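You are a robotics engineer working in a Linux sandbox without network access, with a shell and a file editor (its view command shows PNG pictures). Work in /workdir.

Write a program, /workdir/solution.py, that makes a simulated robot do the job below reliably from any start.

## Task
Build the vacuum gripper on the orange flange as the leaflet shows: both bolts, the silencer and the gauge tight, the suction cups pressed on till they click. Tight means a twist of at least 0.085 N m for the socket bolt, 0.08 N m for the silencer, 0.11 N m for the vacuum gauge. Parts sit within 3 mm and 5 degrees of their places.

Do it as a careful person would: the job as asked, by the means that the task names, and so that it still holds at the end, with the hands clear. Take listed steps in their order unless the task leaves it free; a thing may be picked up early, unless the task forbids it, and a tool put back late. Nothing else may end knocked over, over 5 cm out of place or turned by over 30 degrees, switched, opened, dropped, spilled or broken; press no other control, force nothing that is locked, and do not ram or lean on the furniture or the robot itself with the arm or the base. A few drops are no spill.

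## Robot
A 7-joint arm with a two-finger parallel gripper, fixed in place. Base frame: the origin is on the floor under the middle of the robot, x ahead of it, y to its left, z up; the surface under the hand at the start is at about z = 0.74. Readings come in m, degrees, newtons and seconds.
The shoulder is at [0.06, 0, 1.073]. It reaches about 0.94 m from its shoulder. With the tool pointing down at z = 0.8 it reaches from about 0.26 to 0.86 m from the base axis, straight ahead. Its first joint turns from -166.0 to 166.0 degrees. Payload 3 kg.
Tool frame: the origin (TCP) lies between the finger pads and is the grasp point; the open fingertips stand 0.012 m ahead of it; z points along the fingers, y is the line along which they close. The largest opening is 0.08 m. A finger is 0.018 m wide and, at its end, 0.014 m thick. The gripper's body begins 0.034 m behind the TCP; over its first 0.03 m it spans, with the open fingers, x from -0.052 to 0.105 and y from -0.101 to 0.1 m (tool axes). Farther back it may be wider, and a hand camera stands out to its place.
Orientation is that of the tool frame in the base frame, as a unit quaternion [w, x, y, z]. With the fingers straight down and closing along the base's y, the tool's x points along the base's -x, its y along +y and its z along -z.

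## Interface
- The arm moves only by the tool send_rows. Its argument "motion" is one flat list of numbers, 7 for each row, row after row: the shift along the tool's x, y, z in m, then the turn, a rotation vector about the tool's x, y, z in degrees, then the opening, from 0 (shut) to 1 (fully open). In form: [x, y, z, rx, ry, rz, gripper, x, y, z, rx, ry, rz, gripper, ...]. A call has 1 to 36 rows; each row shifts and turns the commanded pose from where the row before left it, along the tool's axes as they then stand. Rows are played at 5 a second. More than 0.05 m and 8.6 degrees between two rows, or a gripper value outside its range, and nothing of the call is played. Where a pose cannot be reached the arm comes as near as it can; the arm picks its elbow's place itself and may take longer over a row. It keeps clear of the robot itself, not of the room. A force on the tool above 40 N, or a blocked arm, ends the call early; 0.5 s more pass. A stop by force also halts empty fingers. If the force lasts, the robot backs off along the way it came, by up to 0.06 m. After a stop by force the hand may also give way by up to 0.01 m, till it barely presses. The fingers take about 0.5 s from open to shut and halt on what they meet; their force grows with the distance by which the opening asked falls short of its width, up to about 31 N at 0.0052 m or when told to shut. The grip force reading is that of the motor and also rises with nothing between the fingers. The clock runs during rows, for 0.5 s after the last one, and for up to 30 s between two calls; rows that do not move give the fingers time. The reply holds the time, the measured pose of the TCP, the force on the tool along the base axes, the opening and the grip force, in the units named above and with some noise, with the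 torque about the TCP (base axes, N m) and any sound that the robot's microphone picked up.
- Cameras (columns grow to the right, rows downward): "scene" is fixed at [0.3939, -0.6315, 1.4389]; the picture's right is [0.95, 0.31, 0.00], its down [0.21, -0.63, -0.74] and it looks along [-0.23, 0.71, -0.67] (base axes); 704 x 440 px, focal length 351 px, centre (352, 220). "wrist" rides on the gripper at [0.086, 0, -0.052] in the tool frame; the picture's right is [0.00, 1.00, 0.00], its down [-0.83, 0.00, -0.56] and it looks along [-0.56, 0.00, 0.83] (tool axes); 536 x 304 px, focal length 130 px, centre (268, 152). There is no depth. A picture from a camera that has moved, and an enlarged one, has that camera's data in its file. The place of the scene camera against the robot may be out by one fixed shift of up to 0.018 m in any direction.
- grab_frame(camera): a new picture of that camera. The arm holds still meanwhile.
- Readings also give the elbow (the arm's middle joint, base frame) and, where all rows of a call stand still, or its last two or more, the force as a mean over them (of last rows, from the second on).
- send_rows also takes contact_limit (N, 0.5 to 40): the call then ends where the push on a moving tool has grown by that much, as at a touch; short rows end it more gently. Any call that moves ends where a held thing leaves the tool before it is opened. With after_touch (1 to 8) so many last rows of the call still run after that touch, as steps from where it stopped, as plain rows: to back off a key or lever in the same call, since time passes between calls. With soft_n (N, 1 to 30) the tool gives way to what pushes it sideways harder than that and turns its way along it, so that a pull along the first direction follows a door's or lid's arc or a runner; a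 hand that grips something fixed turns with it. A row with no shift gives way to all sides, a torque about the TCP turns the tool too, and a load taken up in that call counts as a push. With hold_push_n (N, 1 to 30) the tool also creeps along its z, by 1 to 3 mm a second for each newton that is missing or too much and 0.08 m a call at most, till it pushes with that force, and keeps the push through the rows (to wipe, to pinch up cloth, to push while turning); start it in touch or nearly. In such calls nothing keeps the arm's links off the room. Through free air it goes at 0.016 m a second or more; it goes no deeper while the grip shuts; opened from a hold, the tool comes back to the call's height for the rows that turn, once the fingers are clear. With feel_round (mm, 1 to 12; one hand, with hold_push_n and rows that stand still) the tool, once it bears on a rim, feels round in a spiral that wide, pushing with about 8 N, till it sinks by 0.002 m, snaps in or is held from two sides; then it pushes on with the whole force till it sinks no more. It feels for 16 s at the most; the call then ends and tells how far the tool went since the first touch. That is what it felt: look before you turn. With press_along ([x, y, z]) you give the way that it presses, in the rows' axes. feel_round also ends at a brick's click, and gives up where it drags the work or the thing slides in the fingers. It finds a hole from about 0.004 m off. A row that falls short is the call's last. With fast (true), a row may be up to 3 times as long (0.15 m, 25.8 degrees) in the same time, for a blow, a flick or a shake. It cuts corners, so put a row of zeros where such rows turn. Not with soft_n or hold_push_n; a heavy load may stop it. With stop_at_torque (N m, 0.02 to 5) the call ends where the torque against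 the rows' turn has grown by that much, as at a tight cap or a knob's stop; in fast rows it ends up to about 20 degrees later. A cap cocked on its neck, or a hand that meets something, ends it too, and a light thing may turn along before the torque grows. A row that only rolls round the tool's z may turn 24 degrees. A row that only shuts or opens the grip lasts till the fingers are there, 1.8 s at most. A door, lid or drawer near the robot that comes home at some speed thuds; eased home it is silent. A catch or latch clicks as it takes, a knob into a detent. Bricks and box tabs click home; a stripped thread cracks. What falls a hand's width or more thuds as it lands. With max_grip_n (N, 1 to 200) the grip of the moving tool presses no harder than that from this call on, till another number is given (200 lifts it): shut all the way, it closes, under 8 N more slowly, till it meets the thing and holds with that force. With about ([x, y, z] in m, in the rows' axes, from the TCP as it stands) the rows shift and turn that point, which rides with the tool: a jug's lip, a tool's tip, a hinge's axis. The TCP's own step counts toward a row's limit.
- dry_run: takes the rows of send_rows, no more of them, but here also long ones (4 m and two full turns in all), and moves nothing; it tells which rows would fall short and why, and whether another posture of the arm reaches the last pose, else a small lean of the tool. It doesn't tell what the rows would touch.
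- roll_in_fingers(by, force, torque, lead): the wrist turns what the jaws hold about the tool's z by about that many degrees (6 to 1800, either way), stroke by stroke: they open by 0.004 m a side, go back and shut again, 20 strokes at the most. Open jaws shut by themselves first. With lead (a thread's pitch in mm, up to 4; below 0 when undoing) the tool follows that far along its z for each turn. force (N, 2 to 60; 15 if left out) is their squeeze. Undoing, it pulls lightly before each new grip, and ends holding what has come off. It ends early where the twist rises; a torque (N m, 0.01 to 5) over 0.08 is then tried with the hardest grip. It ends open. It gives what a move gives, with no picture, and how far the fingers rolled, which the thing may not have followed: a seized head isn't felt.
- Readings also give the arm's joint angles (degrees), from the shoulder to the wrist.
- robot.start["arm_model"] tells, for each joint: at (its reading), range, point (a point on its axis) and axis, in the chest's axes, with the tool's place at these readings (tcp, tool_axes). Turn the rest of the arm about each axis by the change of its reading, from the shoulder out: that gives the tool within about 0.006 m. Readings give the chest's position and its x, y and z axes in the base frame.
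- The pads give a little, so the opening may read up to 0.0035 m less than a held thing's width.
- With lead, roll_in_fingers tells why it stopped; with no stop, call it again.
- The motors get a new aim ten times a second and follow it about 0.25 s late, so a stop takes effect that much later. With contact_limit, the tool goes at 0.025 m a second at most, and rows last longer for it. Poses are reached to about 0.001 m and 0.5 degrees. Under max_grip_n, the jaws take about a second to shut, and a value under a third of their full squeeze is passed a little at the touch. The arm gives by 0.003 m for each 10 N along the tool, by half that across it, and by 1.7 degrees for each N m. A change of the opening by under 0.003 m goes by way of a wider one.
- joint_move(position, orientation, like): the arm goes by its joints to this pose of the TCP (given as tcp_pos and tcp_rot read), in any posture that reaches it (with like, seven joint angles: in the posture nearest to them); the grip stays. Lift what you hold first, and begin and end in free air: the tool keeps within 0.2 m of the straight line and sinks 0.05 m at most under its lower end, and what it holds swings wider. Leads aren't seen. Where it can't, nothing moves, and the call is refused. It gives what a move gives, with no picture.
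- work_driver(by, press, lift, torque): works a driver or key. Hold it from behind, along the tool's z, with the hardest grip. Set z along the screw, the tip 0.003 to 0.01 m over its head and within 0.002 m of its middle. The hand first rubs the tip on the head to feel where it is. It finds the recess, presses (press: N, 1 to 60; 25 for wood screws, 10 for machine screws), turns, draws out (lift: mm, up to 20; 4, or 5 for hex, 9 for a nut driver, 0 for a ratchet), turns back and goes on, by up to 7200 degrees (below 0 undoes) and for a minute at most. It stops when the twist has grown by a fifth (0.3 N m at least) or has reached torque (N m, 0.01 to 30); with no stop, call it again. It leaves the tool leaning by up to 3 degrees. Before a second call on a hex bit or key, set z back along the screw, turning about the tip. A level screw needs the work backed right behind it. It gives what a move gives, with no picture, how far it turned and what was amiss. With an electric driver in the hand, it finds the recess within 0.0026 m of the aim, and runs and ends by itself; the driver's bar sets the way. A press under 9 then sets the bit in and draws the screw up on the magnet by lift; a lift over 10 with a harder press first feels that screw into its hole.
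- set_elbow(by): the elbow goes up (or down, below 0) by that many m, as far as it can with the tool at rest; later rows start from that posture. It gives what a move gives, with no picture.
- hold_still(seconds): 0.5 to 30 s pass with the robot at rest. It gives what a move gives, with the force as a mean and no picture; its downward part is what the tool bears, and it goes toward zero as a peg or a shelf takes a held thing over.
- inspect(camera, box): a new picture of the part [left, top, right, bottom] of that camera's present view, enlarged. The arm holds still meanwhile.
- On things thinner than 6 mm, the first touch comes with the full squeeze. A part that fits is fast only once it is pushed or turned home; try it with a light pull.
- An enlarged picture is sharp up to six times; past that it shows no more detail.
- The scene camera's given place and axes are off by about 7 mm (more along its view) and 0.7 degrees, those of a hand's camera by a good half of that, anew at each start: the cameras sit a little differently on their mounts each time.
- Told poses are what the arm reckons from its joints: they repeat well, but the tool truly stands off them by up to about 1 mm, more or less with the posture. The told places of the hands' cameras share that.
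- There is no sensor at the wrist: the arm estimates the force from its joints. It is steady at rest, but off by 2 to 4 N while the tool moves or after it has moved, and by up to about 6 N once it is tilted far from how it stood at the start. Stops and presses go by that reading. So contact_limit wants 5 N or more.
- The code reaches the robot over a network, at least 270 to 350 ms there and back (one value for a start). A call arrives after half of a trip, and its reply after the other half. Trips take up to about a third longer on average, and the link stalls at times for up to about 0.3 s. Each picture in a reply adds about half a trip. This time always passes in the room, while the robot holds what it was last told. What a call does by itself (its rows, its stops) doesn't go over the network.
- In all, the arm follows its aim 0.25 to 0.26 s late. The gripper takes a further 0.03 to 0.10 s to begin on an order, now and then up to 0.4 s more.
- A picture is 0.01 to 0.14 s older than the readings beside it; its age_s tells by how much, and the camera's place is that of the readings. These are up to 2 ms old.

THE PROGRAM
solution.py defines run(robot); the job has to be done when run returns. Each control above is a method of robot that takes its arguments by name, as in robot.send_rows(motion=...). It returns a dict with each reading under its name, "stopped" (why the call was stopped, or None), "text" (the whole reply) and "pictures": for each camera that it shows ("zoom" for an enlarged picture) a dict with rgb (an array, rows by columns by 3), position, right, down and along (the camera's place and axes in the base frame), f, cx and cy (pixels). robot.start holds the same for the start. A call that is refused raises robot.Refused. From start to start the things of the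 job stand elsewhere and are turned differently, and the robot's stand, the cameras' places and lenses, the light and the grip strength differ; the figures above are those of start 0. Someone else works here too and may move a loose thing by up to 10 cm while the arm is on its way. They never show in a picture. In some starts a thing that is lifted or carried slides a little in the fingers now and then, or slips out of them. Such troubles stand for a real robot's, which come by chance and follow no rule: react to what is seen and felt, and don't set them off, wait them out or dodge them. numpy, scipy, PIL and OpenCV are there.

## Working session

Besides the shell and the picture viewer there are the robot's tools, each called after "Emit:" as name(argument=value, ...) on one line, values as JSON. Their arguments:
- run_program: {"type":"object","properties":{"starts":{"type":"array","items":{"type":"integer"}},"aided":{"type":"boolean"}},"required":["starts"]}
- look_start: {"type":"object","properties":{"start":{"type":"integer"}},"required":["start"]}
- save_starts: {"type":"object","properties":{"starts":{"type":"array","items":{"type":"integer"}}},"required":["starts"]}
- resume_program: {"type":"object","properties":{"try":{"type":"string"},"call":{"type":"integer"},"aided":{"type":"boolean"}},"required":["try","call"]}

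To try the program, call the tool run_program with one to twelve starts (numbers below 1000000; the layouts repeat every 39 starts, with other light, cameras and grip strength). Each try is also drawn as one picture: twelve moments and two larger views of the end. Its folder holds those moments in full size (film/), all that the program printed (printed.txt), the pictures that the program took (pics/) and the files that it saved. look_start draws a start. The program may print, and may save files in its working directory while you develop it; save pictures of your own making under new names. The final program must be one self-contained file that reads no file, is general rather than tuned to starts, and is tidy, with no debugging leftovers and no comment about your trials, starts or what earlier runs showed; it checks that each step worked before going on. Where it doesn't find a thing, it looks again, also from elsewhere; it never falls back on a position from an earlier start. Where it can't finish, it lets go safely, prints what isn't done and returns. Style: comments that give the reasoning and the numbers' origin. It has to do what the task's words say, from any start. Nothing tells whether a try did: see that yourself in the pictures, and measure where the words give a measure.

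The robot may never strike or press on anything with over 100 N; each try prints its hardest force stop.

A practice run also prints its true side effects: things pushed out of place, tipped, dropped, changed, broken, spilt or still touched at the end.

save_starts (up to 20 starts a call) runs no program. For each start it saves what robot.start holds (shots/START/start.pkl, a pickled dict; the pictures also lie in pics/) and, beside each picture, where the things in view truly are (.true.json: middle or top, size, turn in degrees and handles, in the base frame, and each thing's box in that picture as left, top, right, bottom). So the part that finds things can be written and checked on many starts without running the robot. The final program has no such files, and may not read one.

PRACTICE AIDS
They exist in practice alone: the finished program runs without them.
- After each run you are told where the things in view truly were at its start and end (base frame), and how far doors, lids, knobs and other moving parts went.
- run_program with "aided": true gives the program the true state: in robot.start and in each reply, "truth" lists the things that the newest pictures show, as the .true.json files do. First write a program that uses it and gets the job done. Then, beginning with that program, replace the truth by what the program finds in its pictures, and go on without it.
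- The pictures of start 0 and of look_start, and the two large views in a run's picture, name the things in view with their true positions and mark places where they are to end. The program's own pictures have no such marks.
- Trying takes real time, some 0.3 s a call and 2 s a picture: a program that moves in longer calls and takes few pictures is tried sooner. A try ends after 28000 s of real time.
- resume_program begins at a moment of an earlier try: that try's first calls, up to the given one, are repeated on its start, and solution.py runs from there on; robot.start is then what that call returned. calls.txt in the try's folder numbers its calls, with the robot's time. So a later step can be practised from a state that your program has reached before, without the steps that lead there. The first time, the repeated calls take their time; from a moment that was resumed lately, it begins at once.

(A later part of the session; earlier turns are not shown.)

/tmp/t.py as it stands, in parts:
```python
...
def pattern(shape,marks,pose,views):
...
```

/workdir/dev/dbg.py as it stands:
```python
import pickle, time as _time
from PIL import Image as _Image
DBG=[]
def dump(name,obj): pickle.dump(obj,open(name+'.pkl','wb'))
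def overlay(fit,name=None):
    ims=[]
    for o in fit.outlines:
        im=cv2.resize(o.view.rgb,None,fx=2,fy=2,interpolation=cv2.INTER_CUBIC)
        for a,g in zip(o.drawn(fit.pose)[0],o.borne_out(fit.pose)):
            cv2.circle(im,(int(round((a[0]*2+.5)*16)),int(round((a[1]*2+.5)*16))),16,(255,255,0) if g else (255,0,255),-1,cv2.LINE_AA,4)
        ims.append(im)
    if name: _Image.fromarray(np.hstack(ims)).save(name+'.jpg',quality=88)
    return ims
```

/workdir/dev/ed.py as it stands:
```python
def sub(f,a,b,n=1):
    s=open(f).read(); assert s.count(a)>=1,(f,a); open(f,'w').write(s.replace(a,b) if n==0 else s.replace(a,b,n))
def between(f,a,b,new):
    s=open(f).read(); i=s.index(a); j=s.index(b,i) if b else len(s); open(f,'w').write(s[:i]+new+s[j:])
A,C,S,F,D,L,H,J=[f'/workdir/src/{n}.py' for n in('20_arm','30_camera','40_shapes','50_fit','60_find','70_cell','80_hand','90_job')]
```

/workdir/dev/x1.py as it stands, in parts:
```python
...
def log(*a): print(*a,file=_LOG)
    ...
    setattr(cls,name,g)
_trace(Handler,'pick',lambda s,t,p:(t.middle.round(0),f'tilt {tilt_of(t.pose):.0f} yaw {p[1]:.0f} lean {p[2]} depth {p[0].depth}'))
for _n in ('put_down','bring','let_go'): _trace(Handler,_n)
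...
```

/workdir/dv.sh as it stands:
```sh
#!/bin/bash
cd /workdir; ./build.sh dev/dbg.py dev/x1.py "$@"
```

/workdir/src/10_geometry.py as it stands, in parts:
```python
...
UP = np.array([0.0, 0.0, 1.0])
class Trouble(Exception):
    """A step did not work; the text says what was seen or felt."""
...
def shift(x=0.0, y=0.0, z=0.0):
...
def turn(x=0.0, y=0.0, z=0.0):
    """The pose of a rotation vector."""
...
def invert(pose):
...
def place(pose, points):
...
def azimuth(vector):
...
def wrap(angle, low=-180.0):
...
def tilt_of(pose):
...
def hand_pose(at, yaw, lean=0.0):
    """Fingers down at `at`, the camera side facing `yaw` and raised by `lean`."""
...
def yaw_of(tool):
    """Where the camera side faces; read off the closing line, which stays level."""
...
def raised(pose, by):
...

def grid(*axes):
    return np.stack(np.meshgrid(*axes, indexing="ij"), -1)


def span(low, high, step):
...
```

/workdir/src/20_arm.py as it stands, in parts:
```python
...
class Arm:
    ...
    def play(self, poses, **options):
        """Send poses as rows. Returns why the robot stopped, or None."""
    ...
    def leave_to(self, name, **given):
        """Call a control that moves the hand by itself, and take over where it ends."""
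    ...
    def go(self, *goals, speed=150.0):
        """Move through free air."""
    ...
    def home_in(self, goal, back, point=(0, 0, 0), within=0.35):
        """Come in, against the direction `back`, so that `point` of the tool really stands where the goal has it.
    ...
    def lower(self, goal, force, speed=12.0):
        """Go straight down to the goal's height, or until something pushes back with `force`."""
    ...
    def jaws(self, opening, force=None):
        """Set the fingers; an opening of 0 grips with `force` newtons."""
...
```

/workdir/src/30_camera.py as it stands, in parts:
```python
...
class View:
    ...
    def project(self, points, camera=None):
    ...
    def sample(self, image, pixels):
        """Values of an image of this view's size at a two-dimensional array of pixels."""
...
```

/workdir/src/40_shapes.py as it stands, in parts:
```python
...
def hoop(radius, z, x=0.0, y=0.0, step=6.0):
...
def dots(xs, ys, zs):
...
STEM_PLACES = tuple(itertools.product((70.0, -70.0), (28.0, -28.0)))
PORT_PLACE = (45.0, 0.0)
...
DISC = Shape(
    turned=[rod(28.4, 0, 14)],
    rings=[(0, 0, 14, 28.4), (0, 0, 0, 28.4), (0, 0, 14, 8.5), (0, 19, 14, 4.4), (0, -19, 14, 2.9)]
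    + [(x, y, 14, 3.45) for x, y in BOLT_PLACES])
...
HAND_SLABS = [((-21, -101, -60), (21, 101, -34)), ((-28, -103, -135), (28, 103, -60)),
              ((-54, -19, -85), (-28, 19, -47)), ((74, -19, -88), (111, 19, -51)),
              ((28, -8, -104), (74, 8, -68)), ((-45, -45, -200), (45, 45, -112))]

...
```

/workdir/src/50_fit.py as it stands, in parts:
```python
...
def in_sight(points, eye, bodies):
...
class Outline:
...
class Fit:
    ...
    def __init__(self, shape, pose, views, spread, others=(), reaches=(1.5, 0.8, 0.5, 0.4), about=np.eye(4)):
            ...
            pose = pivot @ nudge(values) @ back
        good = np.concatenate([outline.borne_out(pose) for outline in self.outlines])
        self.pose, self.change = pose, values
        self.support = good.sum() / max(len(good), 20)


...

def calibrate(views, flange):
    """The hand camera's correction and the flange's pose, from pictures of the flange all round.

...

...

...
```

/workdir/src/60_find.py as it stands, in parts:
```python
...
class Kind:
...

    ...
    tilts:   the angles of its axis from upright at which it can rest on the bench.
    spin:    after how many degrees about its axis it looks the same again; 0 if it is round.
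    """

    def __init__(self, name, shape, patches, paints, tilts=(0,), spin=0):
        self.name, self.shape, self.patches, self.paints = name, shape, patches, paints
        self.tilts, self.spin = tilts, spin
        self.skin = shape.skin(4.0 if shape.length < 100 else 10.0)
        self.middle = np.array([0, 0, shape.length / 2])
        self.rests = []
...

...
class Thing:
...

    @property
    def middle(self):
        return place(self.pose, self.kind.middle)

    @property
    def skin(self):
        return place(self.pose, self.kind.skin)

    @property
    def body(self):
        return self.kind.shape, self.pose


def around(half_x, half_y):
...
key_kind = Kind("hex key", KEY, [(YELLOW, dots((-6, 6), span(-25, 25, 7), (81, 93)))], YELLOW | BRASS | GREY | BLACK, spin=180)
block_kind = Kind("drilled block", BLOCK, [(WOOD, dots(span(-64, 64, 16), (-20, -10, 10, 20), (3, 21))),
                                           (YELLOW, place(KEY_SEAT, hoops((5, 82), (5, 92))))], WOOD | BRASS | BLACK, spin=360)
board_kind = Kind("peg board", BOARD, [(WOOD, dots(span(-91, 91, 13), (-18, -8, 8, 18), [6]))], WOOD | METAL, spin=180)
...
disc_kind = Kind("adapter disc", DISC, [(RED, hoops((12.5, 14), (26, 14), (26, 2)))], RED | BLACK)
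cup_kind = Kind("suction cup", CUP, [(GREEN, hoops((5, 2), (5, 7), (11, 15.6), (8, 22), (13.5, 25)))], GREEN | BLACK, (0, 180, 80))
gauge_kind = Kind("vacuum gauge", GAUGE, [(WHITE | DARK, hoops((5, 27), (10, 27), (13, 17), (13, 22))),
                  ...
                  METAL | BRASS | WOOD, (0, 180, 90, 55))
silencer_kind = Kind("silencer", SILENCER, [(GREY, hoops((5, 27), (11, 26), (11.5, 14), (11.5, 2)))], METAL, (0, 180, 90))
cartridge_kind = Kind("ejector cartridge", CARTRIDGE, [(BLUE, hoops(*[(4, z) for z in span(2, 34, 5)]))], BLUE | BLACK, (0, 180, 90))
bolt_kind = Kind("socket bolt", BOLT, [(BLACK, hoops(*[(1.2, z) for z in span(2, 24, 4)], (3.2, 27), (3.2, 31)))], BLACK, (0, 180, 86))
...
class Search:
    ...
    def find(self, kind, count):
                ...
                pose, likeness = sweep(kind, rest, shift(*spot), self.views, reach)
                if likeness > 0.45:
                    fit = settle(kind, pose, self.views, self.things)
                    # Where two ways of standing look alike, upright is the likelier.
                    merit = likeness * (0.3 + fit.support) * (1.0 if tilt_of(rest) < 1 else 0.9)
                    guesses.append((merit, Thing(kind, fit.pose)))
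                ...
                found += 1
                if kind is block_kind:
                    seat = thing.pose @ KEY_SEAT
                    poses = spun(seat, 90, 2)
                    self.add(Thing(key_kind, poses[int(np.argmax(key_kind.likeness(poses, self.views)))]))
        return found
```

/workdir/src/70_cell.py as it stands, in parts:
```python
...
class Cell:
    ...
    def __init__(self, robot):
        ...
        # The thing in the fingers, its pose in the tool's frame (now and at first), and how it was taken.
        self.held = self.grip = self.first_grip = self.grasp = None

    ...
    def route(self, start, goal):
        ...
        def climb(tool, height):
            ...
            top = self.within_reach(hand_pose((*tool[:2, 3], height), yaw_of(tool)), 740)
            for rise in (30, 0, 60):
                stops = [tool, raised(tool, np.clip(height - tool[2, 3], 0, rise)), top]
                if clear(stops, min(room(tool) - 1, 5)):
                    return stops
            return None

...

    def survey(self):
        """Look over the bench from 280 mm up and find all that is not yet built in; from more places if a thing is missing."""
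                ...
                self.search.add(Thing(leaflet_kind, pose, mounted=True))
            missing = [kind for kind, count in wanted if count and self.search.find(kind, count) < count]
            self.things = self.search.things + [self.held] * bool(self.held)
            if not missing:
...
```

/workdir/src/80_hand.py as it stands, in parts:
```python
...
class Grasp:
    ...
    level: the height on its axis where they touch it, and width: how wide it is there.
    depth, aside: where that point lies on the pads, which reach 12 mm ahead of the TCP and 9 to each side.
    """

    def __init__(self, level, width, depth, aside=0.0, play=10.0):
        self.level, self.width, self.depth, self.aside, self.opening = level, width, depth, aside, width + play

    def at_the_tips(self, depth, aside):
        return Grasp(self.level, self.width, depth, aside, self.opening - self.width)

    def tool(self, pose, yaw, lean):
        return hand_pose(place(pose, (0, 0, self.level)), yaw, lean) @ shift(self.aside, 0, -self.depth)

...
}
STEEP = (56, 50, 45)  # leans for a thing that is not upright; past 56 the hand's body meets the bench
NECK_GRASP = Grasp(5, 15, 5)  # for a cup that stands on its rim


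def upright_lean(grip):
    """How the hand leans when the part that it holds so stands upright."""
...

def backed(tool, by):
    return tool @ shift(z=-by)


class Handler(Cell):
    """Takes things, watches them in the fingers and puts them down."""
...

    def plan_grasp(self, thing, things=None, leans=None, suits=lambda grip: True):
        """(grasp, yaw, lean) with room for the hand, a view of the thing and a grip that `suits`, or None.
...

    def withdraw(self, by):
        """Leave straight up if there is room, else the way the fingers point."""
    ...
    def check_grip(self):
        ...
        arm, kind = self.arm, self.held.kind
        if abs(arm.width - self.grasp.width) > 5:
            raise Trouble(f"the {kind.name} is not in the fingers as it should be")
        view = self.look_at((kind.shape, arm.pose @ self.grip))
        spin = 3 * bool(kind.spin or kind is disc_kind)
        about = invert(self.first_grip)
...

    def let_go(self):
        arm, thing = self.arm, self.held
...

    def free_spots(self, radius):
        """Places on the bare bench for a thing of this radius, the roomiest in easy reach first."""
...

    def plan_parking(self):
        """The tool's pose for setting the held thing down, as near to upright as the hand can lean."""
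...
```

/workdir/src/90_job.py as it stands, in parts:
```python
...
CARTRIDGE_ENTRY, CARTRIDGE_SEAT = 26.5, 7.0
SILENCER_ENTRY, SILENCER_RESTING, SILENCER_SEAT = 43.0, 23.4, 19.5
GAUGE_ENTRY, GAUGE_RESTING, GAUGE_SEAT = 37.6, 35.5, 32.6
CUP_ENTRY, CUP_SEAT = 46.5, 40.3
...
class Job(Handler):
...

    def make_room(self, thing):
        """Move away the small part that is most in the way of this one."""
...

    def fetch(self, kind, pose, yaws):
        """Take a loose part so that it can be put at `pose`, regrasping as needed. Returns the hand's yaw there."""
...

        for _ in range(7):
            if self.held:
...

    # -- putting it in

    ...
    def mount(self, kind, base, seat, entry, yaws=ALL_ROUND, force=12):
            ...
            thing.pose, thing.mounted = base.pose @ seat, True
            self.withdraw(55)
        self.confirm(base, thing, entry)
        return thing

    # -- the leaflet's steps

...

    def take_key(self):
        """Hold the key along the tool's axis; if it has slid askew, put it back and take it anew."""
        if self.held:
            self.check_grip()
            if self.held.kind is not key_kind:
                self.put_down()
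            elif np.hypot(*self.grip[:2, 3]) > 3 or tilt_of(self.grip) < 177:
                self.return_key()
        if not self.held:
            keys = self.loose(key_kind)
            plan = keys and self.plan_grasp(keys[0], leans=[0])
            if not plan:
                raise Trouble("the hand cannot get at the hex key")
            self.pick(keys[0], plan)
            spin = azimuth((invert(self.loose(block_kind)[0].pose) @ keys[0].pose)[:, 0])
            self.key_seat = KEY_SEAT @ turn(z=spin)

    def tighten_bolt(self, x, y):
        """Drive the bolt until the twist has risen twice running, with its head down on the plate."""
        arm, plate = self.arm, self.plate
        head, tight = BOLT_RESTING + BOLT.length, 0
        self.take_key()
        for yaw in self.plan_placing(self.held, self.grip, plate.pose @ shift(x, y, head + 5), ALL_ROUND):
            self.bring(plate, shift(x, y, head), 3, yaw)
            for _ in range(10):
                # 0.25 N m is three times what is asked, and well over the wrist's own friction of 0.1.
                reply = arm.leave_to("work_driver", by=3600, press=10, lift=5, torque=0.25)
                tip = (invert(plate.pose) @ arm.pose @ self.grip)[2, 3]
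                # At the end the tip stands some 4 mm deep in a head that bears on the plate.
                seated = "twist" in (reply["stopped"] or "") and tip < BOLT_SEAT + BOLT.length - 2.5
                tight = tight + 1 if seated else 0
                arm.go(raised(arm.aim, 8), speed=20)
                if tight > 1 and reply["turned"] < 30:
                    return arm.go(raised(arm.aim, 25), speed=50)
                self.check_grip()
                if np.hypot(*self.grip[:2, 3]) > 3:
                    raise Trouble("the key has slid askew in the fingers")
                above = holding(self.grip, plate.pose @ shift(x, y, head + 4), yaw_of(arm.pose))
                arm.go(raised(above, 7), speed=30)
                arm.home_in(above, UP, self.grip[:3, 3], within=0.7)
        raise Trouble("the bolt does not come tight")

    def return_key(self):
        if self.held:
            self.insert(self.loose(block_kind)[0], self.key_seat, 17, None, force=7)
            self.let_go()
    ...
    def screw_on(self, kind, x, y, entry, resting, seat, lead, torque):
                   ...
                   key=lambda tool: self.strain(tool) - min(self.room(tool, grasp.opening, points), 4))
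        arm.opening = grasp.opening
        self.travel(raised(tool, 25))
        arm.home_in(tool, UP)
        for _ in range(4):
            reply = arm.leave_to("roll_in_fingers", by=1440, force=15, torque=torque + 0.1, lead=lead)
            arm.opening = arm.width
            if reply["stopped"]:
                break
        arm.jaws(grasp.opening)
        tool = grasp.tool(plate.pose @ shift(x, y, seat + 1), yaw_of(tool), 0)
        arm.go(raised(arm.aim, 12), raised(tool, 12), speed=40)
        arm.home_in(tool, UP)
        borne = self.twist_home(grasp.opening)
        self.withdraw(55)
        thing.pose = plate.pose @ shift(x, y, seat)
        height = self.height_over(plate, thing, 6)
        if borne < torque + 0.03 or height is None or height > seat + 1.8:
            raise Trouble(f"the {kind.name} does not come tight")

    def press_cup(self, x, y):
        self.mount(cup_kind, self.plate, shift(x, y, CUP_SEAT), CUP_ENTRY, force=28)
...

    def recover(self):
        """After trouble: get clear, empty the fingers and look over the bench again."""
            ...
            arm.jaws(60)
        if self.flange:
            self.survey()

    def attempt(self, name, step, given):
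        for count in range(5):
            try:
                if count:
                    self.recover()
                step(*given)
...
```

View /tmp/a.png

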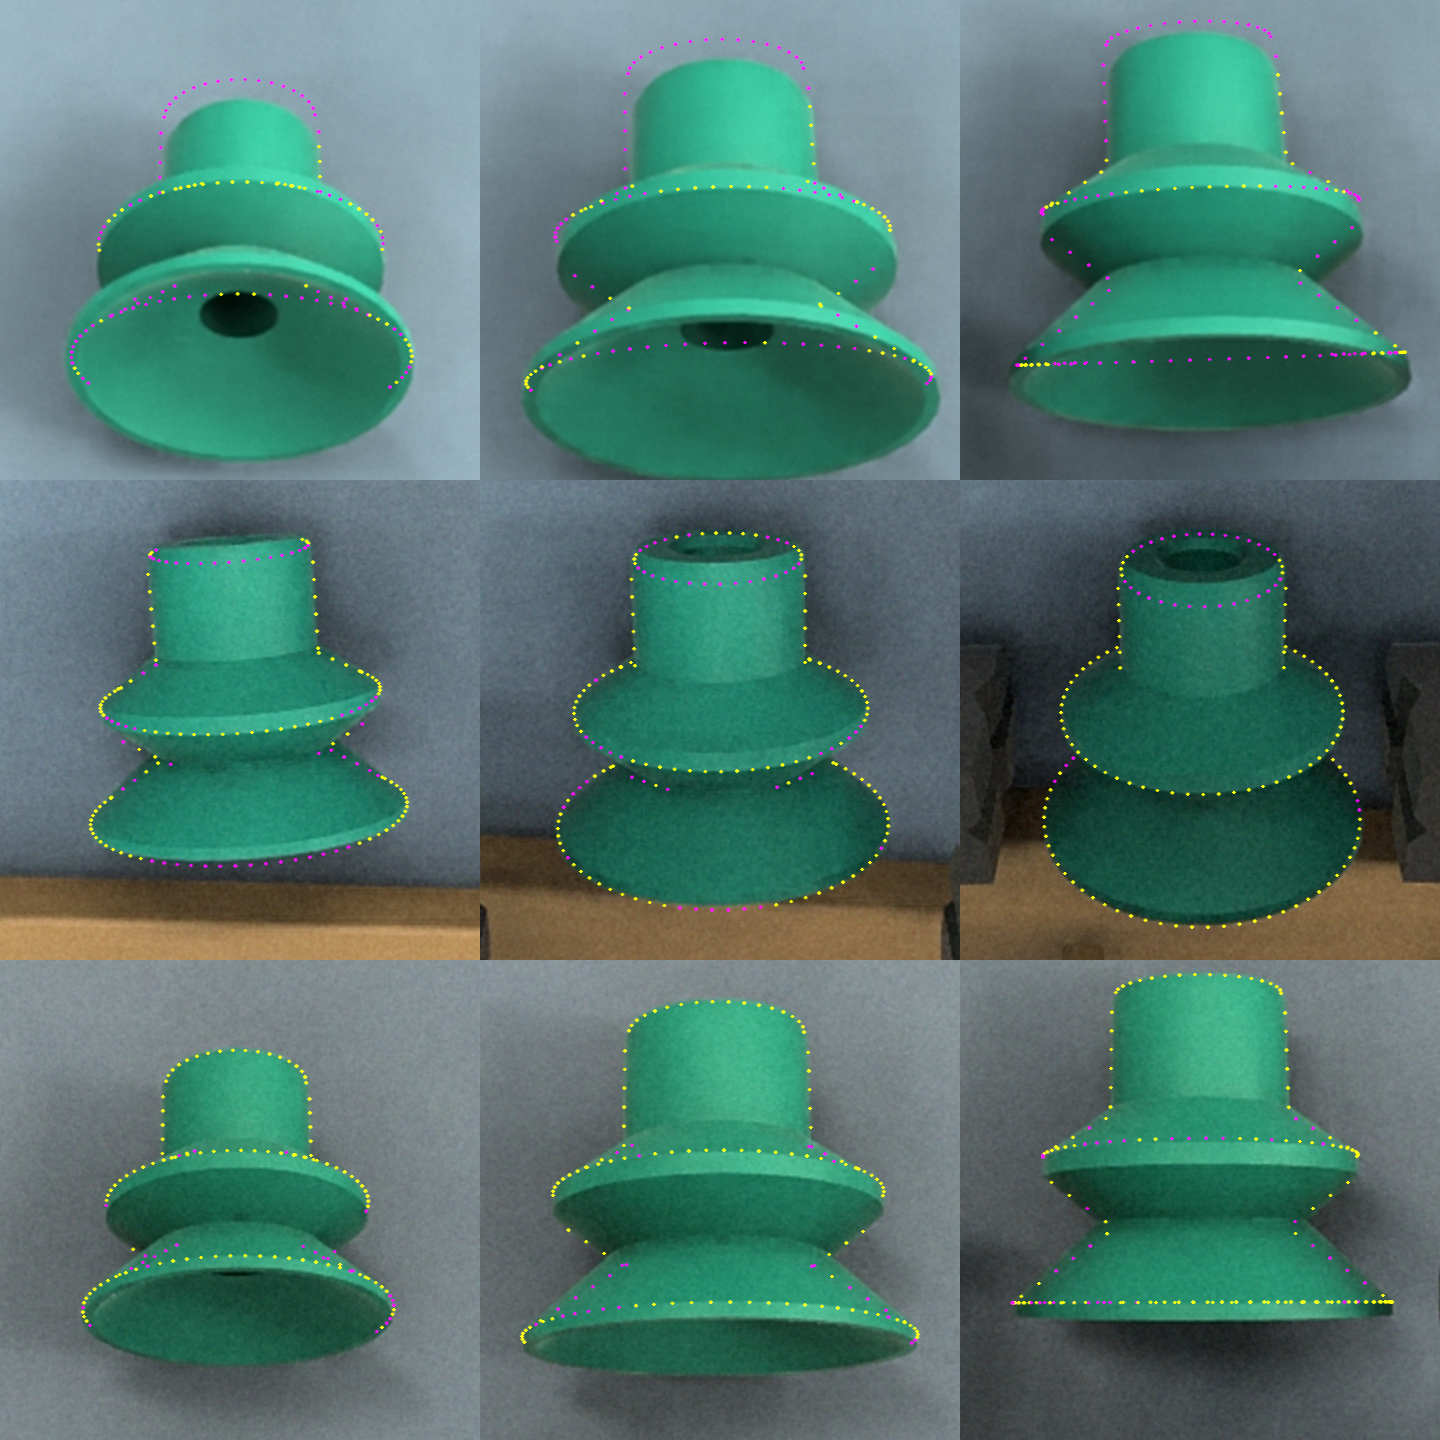

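```bash
cd /workdir; cp -r src /tmp/src_026; cat > /tmp/e.py <<'P'
exec(open('/workdir/dev/ed.py').read())
# shapes
sub(S,'''              ((-54, -19, -85), (-28, 19, -47)), ((74, -19, -88), (111, 19, -51)),
              ((28, -8, -104), (74, 8, -68)), ((-45, -45, -200), (45, 45, -112))]''','''              ((-54, -19, -85), (-28, 19, -47)), ((74, -19, -88), (102, 19, -51)), ((74, -19, -90), (112, 19, -62)),
              ((28, -8, -104), (74, 8, -68)), ((-45, -45, -200), (45, 45, -112))]''')
# fit: support of each picture
sub(F,'''        good = np.concatenate([outline.borne_out(pose) for outline in self.outlines])
        self.pose, self.change = pose, values
        self.support = good.sum() / max(len(good), 20)
''','''        good = [outline.borne_out(pose) for outline in self.outlines]
        self.pose, self.change = pose, values
        self.support = sum(map(np.sum, good)) / max(sum(map(len, good)), 20)
        self.last_support = good[-1].sum() / max(len(good[-1]), 20)
''')
sub(F,'''def calibrate(views, flange):''','''def pattern(marks, pose, views, others):
    """How much fine pattern the pictures show at these points on a round part's side."""
    found = [np.zeros(1)]
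    for view in views:
        eye = place(invert(pose), view.pose[:3, 3])
        facing = marks[:, :2] @ eye[:2] > 0.75 * np.hypot(*marks[0, :2]) * np.hypot(*eye[:2])
        points = place(pose, marks[facing])
        points = points[in_sight(points, view.pose[:3, 3], [*others, *view.screens])]
        light, scale = np.log(view.smooth.sum(2) + 20), view.focal / np.linalg.norm(eye)
        fine = cv2.GaussianBlur(light, (0, 0), 0.12 * scale) - cv2.GaussianBlur(light, (0, 0), 0.5 * scale)
        if len(points):
            found.append(view.sample(fine, view.project(points)[None])[0])
    return np.abs(np.concatenate(found)).mean()


def calibrate(views, flange):''')
# kinds
sub(D,'''    spin:    after how many degrees about its axis it looks the same again; 0 if it is round.
    """

    def __init__(self, name, shape, patches, paints, tilts=(0,), spin=0):
        self.name, self.shape, self.patches, self.paints = name, shape, patches, paints
        self.tilts, self.spin = tilts, spin
''','''    spin:    after how many degrees about its axis it looks the same again; 0 if it is round.
    marks:   points on rings or ribs near its bottom, where its outline does not tell the ends apart.
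    """

    def __init__(self, name, shape, patches, paints, tilts=(0,), spin=0, marks=None):
        self.name, self.shape, self.patches, self.paints = name, shape, patches, paints
        self.spin, self.marks = spin, marks
''')
sub(D,'''    @property
    def body(self):
        return self.kind.shape, self.pose


def around(half_x, half_y):
    """Points on the bench round a rectangle."""
    return np.r_[dots(span(-half_x, half_x, 30), (-half_y, half_y), [0]), dots((-half_x, half_x), span(-half_y, half_y, 8), [0])]


def hoops(*levels):
    return np.concatenate([hoop(radius, z) for radius, z in levels])
''','''    @property
    def body(self):
        return self.kind.shape, self.pose


def lies(pose):
    return 20 < tilt_of(pose) < 160


def hoops(*levels, step=6.0):
    return np.concatenate([hoop(radius, z, step=step) for radius, z in levels])
''')
sub(D,'''[(WOOD, dots(span(-64, 64, 16), (-20, -10, 10, 20), (3, 21))),
                                           (YELLOW, place(KEY_SEAT, hoops((5, 82), (5, 92))))], WOOD | BRASS | BLACK, spin=360)''',
'''[(WOOD, dots(span(-64, 64, 16), (-20, -10, 10, 20), (3, 21)))],
                  WOOD | BRASS | BLACK, spin=180)''')
sub(D,'GREEN | BLACK, (0, 180, 80))','GREEN | BLACK, (0, 180, 79, 67))')
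sub(D,'''(11.5, 14), (11.5, 2)))], METAL, (0, 180, 90))''','''(11.5, 14), (11.5, 2)))], METAL, (0, 180, 90),
                     marks=hoops(*[(13.05, z) for z in span(5, 9.5, 1)], step=0.5))''')
sub(D,'''BLUE | BLACK, (0, 180, 90))''','''BLUE | BLACK, (0, 180, 90),
                      marks=hoops(*[(6, ring + z) for ring in (5, 15) for z in span(-1, 1, 0.25)], step=1))''')
sub(D,'''                if likeness > 0.45:
                    fit = settle''','''                if likeness > 0.45:
                    if kind is block_kind:
                        pose = search(kind.shape, pose, self.views, 10)
                    fit = settle''')
between(D,'''                if kind is block_kind:
                    seat = thing.pose @ KEY_SEAT''',None,'''        return found

    def find_key(self, block, held):
        """Settle which end of the block is the key's, and add the key if it stands there."""
        ways = block.pose, block.pose @ turn(z=180)
        poses = [pose for way in ways for pose in spun(way @ KEY_SEAT, 90, 2)]
        scores = key_kind.likeness(poses, self.views)
        if scores.max() > 0.6 and not held:
            block.pose = ways[2 * scores.argmax() // len(poses)]
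            self.add(Thing(key_kind, poses[scores.argmax()]))
        else:
            block.pose = max(ways, key=lambda way: settle(block_kind, way, self.views, [], (0.7, 0.7)).support)


''')
sub(L,'''            missing = [kind for kind, count in wanted if count and self.search.find(kind, count) < count]
''','''            missing = thorough
            for kind, count in wanted:
                if count and self.search.find(kind, count) < count:
                    missing = True
                elif kind is block_kind:
                    self.search.find_key(self.search.things[-1], self.held and self.held.kind is key_kind)
''')
sub(L,'def survey(self):','def survey(self, thorough=False):')
sub(L,'''            for rise in (30, 0, 60):
                stops = [tool, raised(tool, np.clip(height - tool[2, 3], 0, rise)), top]
                if clear(stops, min(room(tool) - 1, 5)):
                    return stops
            return None''','''            firsts = [raised(tool, np.clip(height - tool[2, 3], 0, rise)) for rise in (30, 0, 60, 100)]
            for first in firsts + [backed(tool, 50)] * int(height - tool[2, 3] > 50):
                if clear([tool, first, top], min(room(tool) - 1, 5)):
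                    return [tool, first, top]
            return None''')
sub('/workdir/src/10_geometry.py','def grid(*axes):','''def backed(tool, by):
    return tool @ shift(z=-by)


def grid(*axes):''')
sub(H,'''def backed(tool, by):
    return tool @ shift(z=-by)


''','')
sub(L,'self.held = self.grip = self.first_grip = self.grasp = None','self.held = self.grip = self.first_grip = self.grasp = self.lean = None')
# hand
sub(H,'''    depth, aside: where that point lies on the pads, which reach 12 mm ahead of the TCP and 9 to each side.
    """

    def __init__(self, level, width, depth, aside=0.0, play=10.0):
        self.level, self.width, self.depth, self.aside, self.opening = level, width, depth, aside, width + play

    def at_the_tips(self, depth, aside):
        return Grasp(self.level, self.width, depth, aside, self.opening - self.width)
''','''    depth, aside: where that point lies on the pads, which reach 12 mm ahead of the TCP and 9 to each side.
    rough: the fingers meet it askew, so it is only good for moving it to a better place.
    """

    def __init__(self, level, width, depth, aside=0.0, play=10.0, rough=False):
        self.level, self.width, self.depth, self.aside, self.opening = level, width, depth, aside, width + play
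        self.rough = rough

    def at_the_tips(self, depth, aside):
        return Grasp(self.level, self.width, depth, aside, self.opening - self.width, self.rough)
''')
sub(H,'''STEEP = (56, 50, 45)  # leans for a thing that is not upright; past 56 the hand's body meets the bench
NECK_GRASP = Grasp(5, 15, 5)  # for a cup that stands on its rim
''','''NECK_GRASP = Grasp(5, 15, 5)  # for a cup that stands on its rim
# Near the bench the hand can lean from -44 degrees, where its camera would touch, to 56, where its back would.
LEANS, STEEP, LEAN_LIMIT = (0, 10, -10, 20, -20, 30, -30, 40, -40), (56, 50, 45), 44
''')
between(H,'    def plan_grasp(self','    def withdraw(self','''    def ways_in(self, thing):
        """Groups of (grasp, yaw, lean), the most useful first.

        A thing that is not upright is taken as nearly along its own axis as the bench allows.
        """
        kind, pose, tilt = thing.kind, thing.pose, tilt_of(thing.pose)
        grasp = NECK_GRASP if kind is cup_kind and tilt > 160 else GRASPS[kind]
        inward, heading = azimuth(self.arm.shoulder - pose[:3, 3]), azimuth(pose[:, 2])
        all_round = inward + np.arange(0, 360, 10)

        def group(grasps, yaws, lean):
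            # The wrist allows a steep lean only with the fingers pointing toward the robot.
            plans = [(grasp, yaw, lean) for grasp, yaw in zip(grasps, yaws) if lean < 45 or abs(wrap(yaw - inward)) < 41]
            tips = ((7, 3), (9, 5.5), (10, 6.5)) if lies(pose) else ((7, 3), (9, 5.5)) if lean else ()
            return plans + [(grasp.at_the_tips(depth, aside * np.sign(lean)), yaw, lean)
                            for grasp, yaw, _ in plans for depth, aside in tips]

        if not lies(pose):
            yaws = azimuth(pose[:, 0]) + np.array([90, -90]) if kind is key_kind else all_round
            for lean in STEEP + LEANS if tilt > 160 else LEANS + STEEP[::-1]:
                yield group(itertools.repeat(grasp), yaws, lean)
            return
        for lean in (*STEEP, 40, 30, -30, 20, -20):
            if tilt - abs(lean) < LEAN_LIMIT:
                yield group([grasp], [heading + 180 * (lean > 0)], lean)
        for lean in LEANS:
            yield group([grasp] * 2, [heading, heading + 180], lean)
        spread = [2 * np.abs((thing.skin - thing.middle) @ hand_pose((0, 0, 0), yaw)[:3, 1]).max() for yaw in all_round]
        for lean in LEANS:
            yield group([Grasp(kind.middle[2], width, 5, play=7, rough=True) for width in spread], all_round, lean)

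    def plan_grasp(self, thing, things=None, most_lean=90, suits=lambda grip: True):
        """(grasp, yaw, lean) with room for the hand, a view of the thing and a grip that `suits`, or None."""
        things = [other for other in (self.others() if things is None else things)
                  if other is not thing and (other.kind is leaflet_kind or np.linalg.norm(other.middle - thing.middle) < 400)]
        points = np.concatenate([thing.skin] + [other.skin for other in things])
        screens = [other.body for other in things if other.kind is not leaflet_kind]
        for least in (2.5, 1.0):
            for plans in self.ways_in(thing):
                rated = []
                for grasp, yaw, lean in plans:
                    tool = grasp.tool(thing.pose, yaw, lean)
                    if abs(lean) <= most_lean and suits(invert(tool) @ thing.pose):
                        room = self.room(tool, grasp.opening, points)
                        if room > least and self.room(tool, grasp.width + 2, thing.skin) > 0.5:
                            cost = self.strain(tool) + grasp.depth / 4 - min(room, 4.5) + grasp.width / 10
                            rated.append((cost, len(rated), tool, (grasp, yaw, lean)))
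                for _, _, tool, plan in sorted(rated):
                    hover = backed(tool, 60)
                    eye = (hover @ self.camera.MOUNT)[:3, 3]
                    if (all(self.room(raised(hover, by), plan[0].opening, points) > 3 for by in (20, 45))
                            and self.reachable(tool, points) and self.reachable(raised(hover, 30), points)
                            and in_sight(thing.skin[::5], eye, screens).mean() > 0.6):
                        return plan
        return None

    def fit_resting(self, thing, pose, views):
        """A resting thing may differ from its guess by a shift, and by turns about the bench's axes."""
        level = invert(pose) @ shift(*place(pose, thing.kind.middle))
        turns = thing.kind.spin or thing.kind is disc_kind or lies(pose)
        spread = 2, 2, 1, 3 * lies(pose), 3 * lies(pose), 3 * bool(turns)
        return Fit(thing.kind.shape, pose, views, spread, self.near(thing), about=level)

    def first_look(self, thing):
        """Find the thing in a close-up; it may turn out to rest otherwise than it seemed from afar."""
        kind, near = thing.kind, self.near(thing)
        view = self.look_at(thing.body)
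        poses = [thing.pose, search(kind.shape, thing.pose, [view], 5, near)]
        if kind is disc_kind:
            # Its four holes differ only in size, so each of four ways round is tried.
            pose = best_of(DISC, spun(poses[1], 45, 1.5), [view])
            poses = [pose @ turn(z=angle) for angle in (0, 90, 180, 270)]
        foot = shift(*thing.middle[:2], thing.skin[:, 2].min()) @ turn(z=azimuth(thing.pose[:, 2]) - 90)
        for rest in filter(lies, kind.rests) if lies(thing.pose) else ():
            guesses = [pose @ rest for spot in spun(foot, 16, 4) for pose in shifted(spot, 4, 0.8)]
            poses.append(best_of(kind.shape, guesses, [view], near))
        fit = max((self.fit_resting(thing, pose, [view]) for pose in poses), key=lambda fit: fit.support)
        if fit.support < 0.45:
            raise Trouble(f"the {kind.name} is not where it was seen")
        thing.pose = fit.pose
        if kind.marks is not None:
            # The marked end shows some three times as much pattern as the other.
            other = fit.pose @ shift(z=kind.shape.length) @ turn(x=180)
            odds = 1.6 if tilt_of(fit.pose) < 20 else 1.0
            if pattern(kind.marks, other, [view], near) > odds * pattern(kind.marks, fit.pose, [view], near):
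                thing.pose = other
        return view

    def pick(self, thing, plan):
        """Take a thing as planned; nothing is taken if a close look calls for another plan."""
        arm, kind, guess = self.arm, thing.kind, thing.pose
        grasp, yaw, lean = plan
        axis = 0 if kind is key_kind else 2

        def tool():
            swing = azimuth(thing.pose[:, axis]) - azimuth(guess[:, axis]) if kind is key_kind or lies(guess) else 0
            return grasp.tool(thing.pose, yaw + swing, lean)

        def look_again():
            views.append(self.look_at(thing.body))
            fit = self.fit_resting(thing, thing.pose, views)
            if fit.last_support < 0.25:
                raise Trouble(f"the {kind.name} is no longer where it was seen")
            thing.pose = fit.pose

        arm.opening = grasp.opening
        self.travel(backed(tool(), 60))
        if not self.all_in_place():
            raise Trouble("something on the bench has been moved")
        views = [self.first_look(thing)]
        if thing.pose[:3, 2] @ guess[:3, 2] < np.cos(np.radians(8)):
            return
        # A second look on the way down gives the height as well.
        arm.go(backed(tool(), 22), speed=80)
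        look_again()
        arm.home_in(tool(), -tool()[:3, 2], within=0.6)
        look_again()
        grip = invert(views[-1].tool) @ thing.pose
        grip[1, 3] -= place(grip, (0, 0, grasp.level))[1]  # the fingers centre it
        arm.jaws(0, 200)
        self.held, self.grip, self.first_grip, self.grasp, self.lean = thing, grip, grip, grasp, lean
        thing.perched = False
        self.withdraw(35)
        self.check_grip()

''')
sub(H,'''        if abs(arm.width - self.grasp.width) > 5:
            raise Trouble(f"the {kind.name} is not in the fingers as it should be")
        view = self.look_at((kind.shape, arm.pose @ self.grip))
''','''        if arm.width < 3 or (abs(arm.width - self.grasp.width) > 5 and not self.grasp.rough):
            raise Trouble(f"the {kind.name} is not in the fingers as it should be")
        if self.grasp.rough:
            return
        view = self.look_at((kind.shape, arm.pose @ self.grip))
        view.screens += [other.body for other in self.others() if other.kind in (plate_kind, key_kind) or other.mounted
                         if np.linalg.norm(other.middle - arm.pose[:3, 3]) < 170]
''')
between(H,'    def let_go(self):','    def free_spots','''    def let_go(self, opening=None):
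        arm, thing = self.arm, self.held
        thing.pose = arm.pose @ self.grip
        # The arm gives 0.3 mm a newton; unless that is eased off, the hand lurches on as it opens.
        pressing = min(arm.pose[2, 3] - arm.aim[2, 3], 0.3 * (arm.force[2] - 4))
        if pressing > 0.5:
            arm.play([raised(arm.aim, pressing)])
        arm.jaws(opening or self.grasp.opening - 2)
        self.held = None
        return thing

''')
between(H,'    def plan_parking(self):',None,'''    def plan_parking(self, opening):
        """The tool's pose for setting the held thing down, as near to upright as the hand can lean."""
        kind, points = self.held.kind, self.obstacles()
        skin, upright = place(self.grip, kind.skin), upright_lean(self.grip)
        spots = self.free_spots(np.linalg.norm(kind.skin[:, :2], axis=1).max())[:400:4]
        # A cup let go at up to 105 degrees is well past tipping over, and comes to lie on its side.
        tilts = [0, *map(tilt_of, filter(lies, kind.rests)), *(92, 100, 105) * (kind is cup_kind)]
        leans = [(upright - np.sign(upright) * tilt, tilt) for tilt in tilts if not self.grasp.rough]
        for lean, tilt in leans + [(self.lean, None)]:
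            for spot in spots if -LEAN_LIMIT < lean < STEEP[0] + 1 else ():
                inward = azimuth(self.arm.shoulder - spot)
                for swing in (0, 180, 30, -30, 150, -150, 60, -60, 90, -90, 120, -120):
                    tool = hand_pose((0, 0, 0), inward + swing, lean)
                    foot = place(tool, skin)
                    tool = shift(*(spot - [*foot[:, :2].mean(0), foot[:, 2].min()])) @ tool
                    if lies(tool @ self.grip):
                        # Its top is to point away from the robot, where the hand can come at it steeply.
                        if abs(wrap(azimuth((tool @ self.grip)[:, 2]) - inward)) < (145 if tilt else 90):
                            continue
                        tool = raised(tool, 1.5)
                    if (all(self.room(raised(tool, by), opening, points) > 1 for by in (0, 25))
                            and self.reachable(tool, points) and self.reachable(raised(tool, 70), points)):
                        return tool
        raise Trouble(f"there is no place to put the {kind.name} down")

    def put_down(self):
        """Set the held thing on a free place."""
        arm, rough = self.arm, self.grasp.rough
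        opening = max(self.grasp.opening, GRASPS[self.held.kind].opening)
        tool = self.plan_parking(opening)
        self.travel(raised(tool, 35))
        arm.go(raised(tool, 8), speed=50)
        arm.lower(raised(tool, -1), 10, speed=8)
        thing = self.let_go(opening)
        self.withdraw(50)
        if rough or tilt_of(thing.pose) > 5:
            self.survey()


''')
# job
between(J,'    def make_room(self, thing):','    def fetch(','''    def move_away(self, thing):
        """Carry a thing to a free place. False if the hand cannot get at it."""
        plan = self.plan_grasp(thing)
        if plan:
            self.pick(thing, plan)
        if self.held:
            self.put_down()
        return bool(plan)

    def make_room(self, thing):
        """Move away the small part that is most in the way of this one. False if that would not help."""
        neighbours = [other for other in self.others(thing) if other.kind in SMALL_PARTS + (disc_kind,) and not other.mounted]
        neighbours.sort(key=lambda other: np.linalg.norm(other.middle - thing.middle))
        if self.plan_grasp(thing, self.others(*neighbours[:4])):
            for count in (1, 2, 3, 4):
                for away in itertools.combinations(neighbours[:4], count):
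                    if self.plan_grasp(thing, self.others(*away)) and any(map(self.move_away, away)):
                        return True
        return False

''')
between(J,'        for _ in range(7):','    # -- putting it in','''        for _ in range(12):
            if self.held:
                if self.held.kind is kind and not self.grasp.rough:
                    for yaw in placing(self.held, self.grip):
                        return yaw
                self.put_down()
            loose = sorted(self.loose(kind), key=lambda thing: (
                not thing.perched, round(tilt_of(thing.pose) / 45), np.linalg.norm(thing.middle - pose[:3, 3])))
            if not loose:
                raise Trouble(f"no loose {kind.name} is to be seen")
            for thing in loose:
                plan = (len(yaws) == 1 and self.plan_grasp(thing, suits=lambda grip: placing(thing, grip))
                        or self.plan_grasp(thing))
                if plan:
                    self.pick(thing, plan)
                    break
            else:
                if not any(map(self.make_room, loose)):
                    raise Trouble(f"the hand cannot get at the {kind.name}")
        raise Trouble(f"no way was found to hold the {kind.name} upright")

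    def clear_under_plate(self):
        """Move the parts that the hand could not well reach when their turn has come."""
        plate = Thing(plate_kind, raised(self.flange.pose, DISC.length))
        fittings = [Thing(kind, plate.pose @ shift(*seat)) for kind, seat in (
            (silencer_kind, (0, 0, SILENCER_SEAT)), (gauge_kind, (*PORT_PLACE, GAUGE_SEAT)),
            *((cup_kind, (*stem, CUP_SEAT)) for stem in STEM_PLACES))]

        def hemmed_in(thing):
            fixed = [other for other in self.others() if other.kind not in SMALL_PARTS + (plate_kind,)] + [plate]
            fixed += fittings * (thing.kind is cup_kind) + fittings[:1] * (thing.kind is gauge_kind)
            return not self.plan_grasp(thing, fixed, most_lean=20)

        for _ in range(10):
            near = [thing for thing in self.others() if thing.kind in SMALL_PARTS
                    and np.linalg.norm((thing.middle - plate.middle)[:2]) < 190]
            if self.held or not any(self.move_away(thing) or self.make_room(thing) for thing in filter(hemmed_in, near)):
                return

''')
sub(J,'SILENCER_ENTRY, SILENCER_RESTING, SILENCER_SEAT = 43.0, 23.4, 19.5\nGAUGE_ENTRY, GAUGE_RESTING, GAUGE_SEAT = 37.6, 35.5, 32.6','SILENCER_ENTRY, SILENCER_RESTING, SILENCER_SEAT = 43.0, 23.2, 20.0\nGAUGE_ENTRY, GAUGE_RESTING, GAUGE_SEAT = 37.6, 35.2, 32.1')
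sub(J,'''            self.withdraw(55)
        self.confirm(base, thing, entry)''','''            self.withdraw(55)
            if kind is cup_kind and "pop" in " ".join(self.arm.sounds).split("snap")[-1]:
                thing.mounted, thing.perched = False, True
                raise Trouble("the suction cup has popped off again")
        self.confirm(base, thing, entry)''')
between(J,'    def take_key(self):','    def return_key','''    def take_key(self):
        """Hold the key along the tool's axis; if it has slid askew, put it back and take it anew."""
        for _ in range(4):
            if self.held:
                self.check_grip()
                if self.held.kind is not key_kind:
                    self.put_down()
                elif np.hypot(*self.grip[:2, 3]) > 4 or tilt_of(self.grip) < 177:
                    self.return_key()
                else:
                    return
            keys = self.loose(key_kind)
            plan = keys and self.plan_grasp(keys[0], most_lean=0)
            if not plan:
                break
            spin = azimuth((invert(self.block().pose) @ keys[0].pose)[:, 0])
            self.key_seat = KEY_SEAT @ turn(z=spin)
            self.pick(keys[0], plan)
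        raise Trouble("the hand cannot get hold of the hex key")

    def block(self):
        for block in self.loose(block_kind):
            return block
        raise Trouble("the drilled block is not to be seen")

    def tighten_bolt(self, x, y):
        """Drive the bolt until the twist has risen twice running, with its head down on the plate."""
        arm, plate = self.arm, self.plate
        head, tight = shift(x, y, BOLT_RESTING + BOLT.length), 0
        for _ in range(14):
            self.take_key()
            if np.linalg.norm((arm.pose @ self.grip - plate.pose @ head)[:3, 3]) > 20:
                yaws = self.plan_placing(self.held, self.grip, raised(plate.pose @ head, 5), ALL_ROUND)
                if not yaws:
                    raise Trouble("there is no room for the key over the bolt")
                self.bring(plate, head, 3, yaws[0])
            else:
                above = holding(self.grip, raised(plate.pose @ head, 4), yaw_of(arm.pose))
                arm.go(raised(above, 7), speed=30)
                arm.home_in(above, UP, self.grip[:3, 3], within=0.7)
            # 0.25 N m is three times what is asked, and well over the wrist's own friction of 0.1.
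            reply = arm.leave_to("work_driver", by=3600, press=10, lift=5, torque=0.25)
            tip = (invert(plate.pose) @ arm.pose @ self.grip)[2, 3]
            # At the end the tip stands some 4 mm deep in a head that bears on the plate.
            seated = "twist" in (reply["stopped"] or "") and tip < BOLT_SEAT + BOLT.length - 2.5
            tight = tight + 1 if seated else 0
            arm.go(raised(arm.aim, 8), speed=20)
            if tight > 1 and reply["turned"] < 30:
                return arm.go(raised(arm.aim, 25), speed=50)
        raise Trouble("the bolt does not come tight")

''')
sub(J,'self.insert(self.loose(block_kind)[0], self.key_seat','self.insert(self.block(), self.key_seat')
between(J,'''        arm.opening = grasp.opening
        self.travel(raised(tool, 25))
        arm.home_in(tool, UP)
        for _ in range(4):''','    def press_cup','''        arm.opening = grasp.opening
        self.travel(raised(tool, 25))
        arm.home_in(tool, UP)
        tool = raised(tool, (seat - resting) / 2)
        for _ in range(5):
            # The wrist's own friction adds 0.1 N m to what the robot feels.
            reply = arm.leave_to("roll_in_fingers", by=1440, force=15, torque=torque + 0.1, lead=lead)
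            arm.jaws(grasp.opening)
            arm.go(raised(arm.aim, 12), raised(tool, 12), speed=40)
            arm.home_in(tool, UP)
            borne = self.twist_home(grasp.opening) if reply["stopped"] else 0
            if borne > torque + 0.05:
                break
        self.withdraw(55)
        thing.pose = plate.pose @ shift(x, y, seat)
        height = self.height_over(plate, thing, 6)
        if borne <= torque + 0.05 or height is None or height > seat + 1.2:
            raise Trouble(f"the {kind.name} does not come tight")

''')
sub(J,'    def recover(self):','    def recover(self, thorough=False):')
sub(J,'''        if self.flange:
            self.survey()''','''        if self.flange:
            self.survey(thorough)''')
sub(J,'''        for count in range(5):
            try:
                if count:
                    self.recover()''','''        for count in range(6):
            try:
                if count:
                    self.recover(thorough=count > 1)''')
X='/workdir/dev/x1.py'
sub(X,"f'tilt {tilt_of(t.pose):.0f} yaw {p[1]:.0f} lean {p[2]} depth {p[0].depth}'","f'tilt {tilt_of(t.pose):.0f} yaw {p[1]:.0f} lean {p[2]} depth {p[0].depth}'+' ROUGH'*p[0].rough")
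P
python3 /tmp/e.py && ./dv.sh; cat dev/surv.py; sed -i 's/^  *if kind is plate_kind.*//' /dev/null
```

```text
exec(open('/workdir/dev/off.py').read())
import tl
XB={1:[(524,208)],5:[(292,466)],7:[(641,287),(470,251)],14:[(443,582),(555,267)],17:[(493,524),(321,369)],18:[(745,443),(838,398)],20:[(443,318),(529,562)],31:[(864,-3),(582,-50)],34:[(529,488),(598,414)],38:[(371,-36),(519,396)]}
def load(s):
    D=pickle.load(open(f'/workdir/runs/009_start{s}/data.pkl','rb'))
    views=[mk(d) for d in D['survey']]
    T=[(t['name'],1000*np.array(t['centre']),t['yaw'],t['tilt'],1000*t['foot_top_z'][0]) for t in tl.things(s)]
    for b in XB.get(s,[]):
        if not any(n=='socket bolt' and np.hypot(*(c[:2]-b))<5 for n,c,*_ in T): T.append(('socket bolt',np.array([*b,756.]),0,0,740))
    return D['flange'],views,T
STARTS=[1,3,5,7,9,14,17,18,20,31,34,38]sed: couldn't edit /dev/null: not a regular file
```

```bash
cd /workdir; ls; wc -l src/*.py; cat build.sh dv.sh blob.sh lg.sh; ls runs 2>/dev/null | tail -20
```

```text
__pycache__
blob.sh
build.sh
dev
dv.sh
last.sh
lg.sh
ov.py
pics
runs
shots
solution.py
src
start0
tl.py
  101 src/10_geometry.py
  160 src/20_arm.py
   70 src/30_camera.py
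  165 src/40_shapes.py
  183 src/50_fit.py
  267 src/60_find.py
  177 src/70_cell.py
  328 src/80_hand.py
  362 src/90_job.py
 1813 total
#!/bin/bash
cd /workdir; cat src/*.py "$@" > solution.py; python3 -m py_compile solution.py
#!/bin/bash
cd /workdir; ./build.sh dev/dbg.py dev/x1.py "$@"
#!/bin/bash
# blob.sh RUN STEP : make dev/blob.py, print call number
python3 - "$@" <<'P'
import sys,glob,zlib,base64,pickle
d=glob.glob(f'/workdir/runs/{sys.argv[1]}*')[0]; b=open(f'{d}/state{int(sys.argv[2]):02d}.pkl','rb').read()
open('/workdir/dev/blob.py','w').write("BLOB='%s'\n"%base64.b64encode(zlib.compress(b)).decode()); print(d,'call',pickle.loads(b)['calls'])
P
#!/bin/bash
# lg.sh RUN : compact log
grep -v "^ o\|^     [a-z][a-z ]* \[\|^  home_in\|^> let_go\|^> bring" /workdir/runs/$1*/log.txt | sed 's/tcp_pos: //; s/wrist_force/F/; s/moment: \[[^]]*\];//; s/grasp_force/g/; s/stopped in row [0-9]*: the force on the tool changed by as much a.*/touch/' | cut -c1-${2:-170}
022_start0
022_start2
022_start3
022_start4
022_start5
023_start0
024_start0
025_start0
026_start1
026_start10
026_start11
026_start12
026_start13
026_start14
026_start15
026_start4
026_start5
026_start6
026_start7
026_start8
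```

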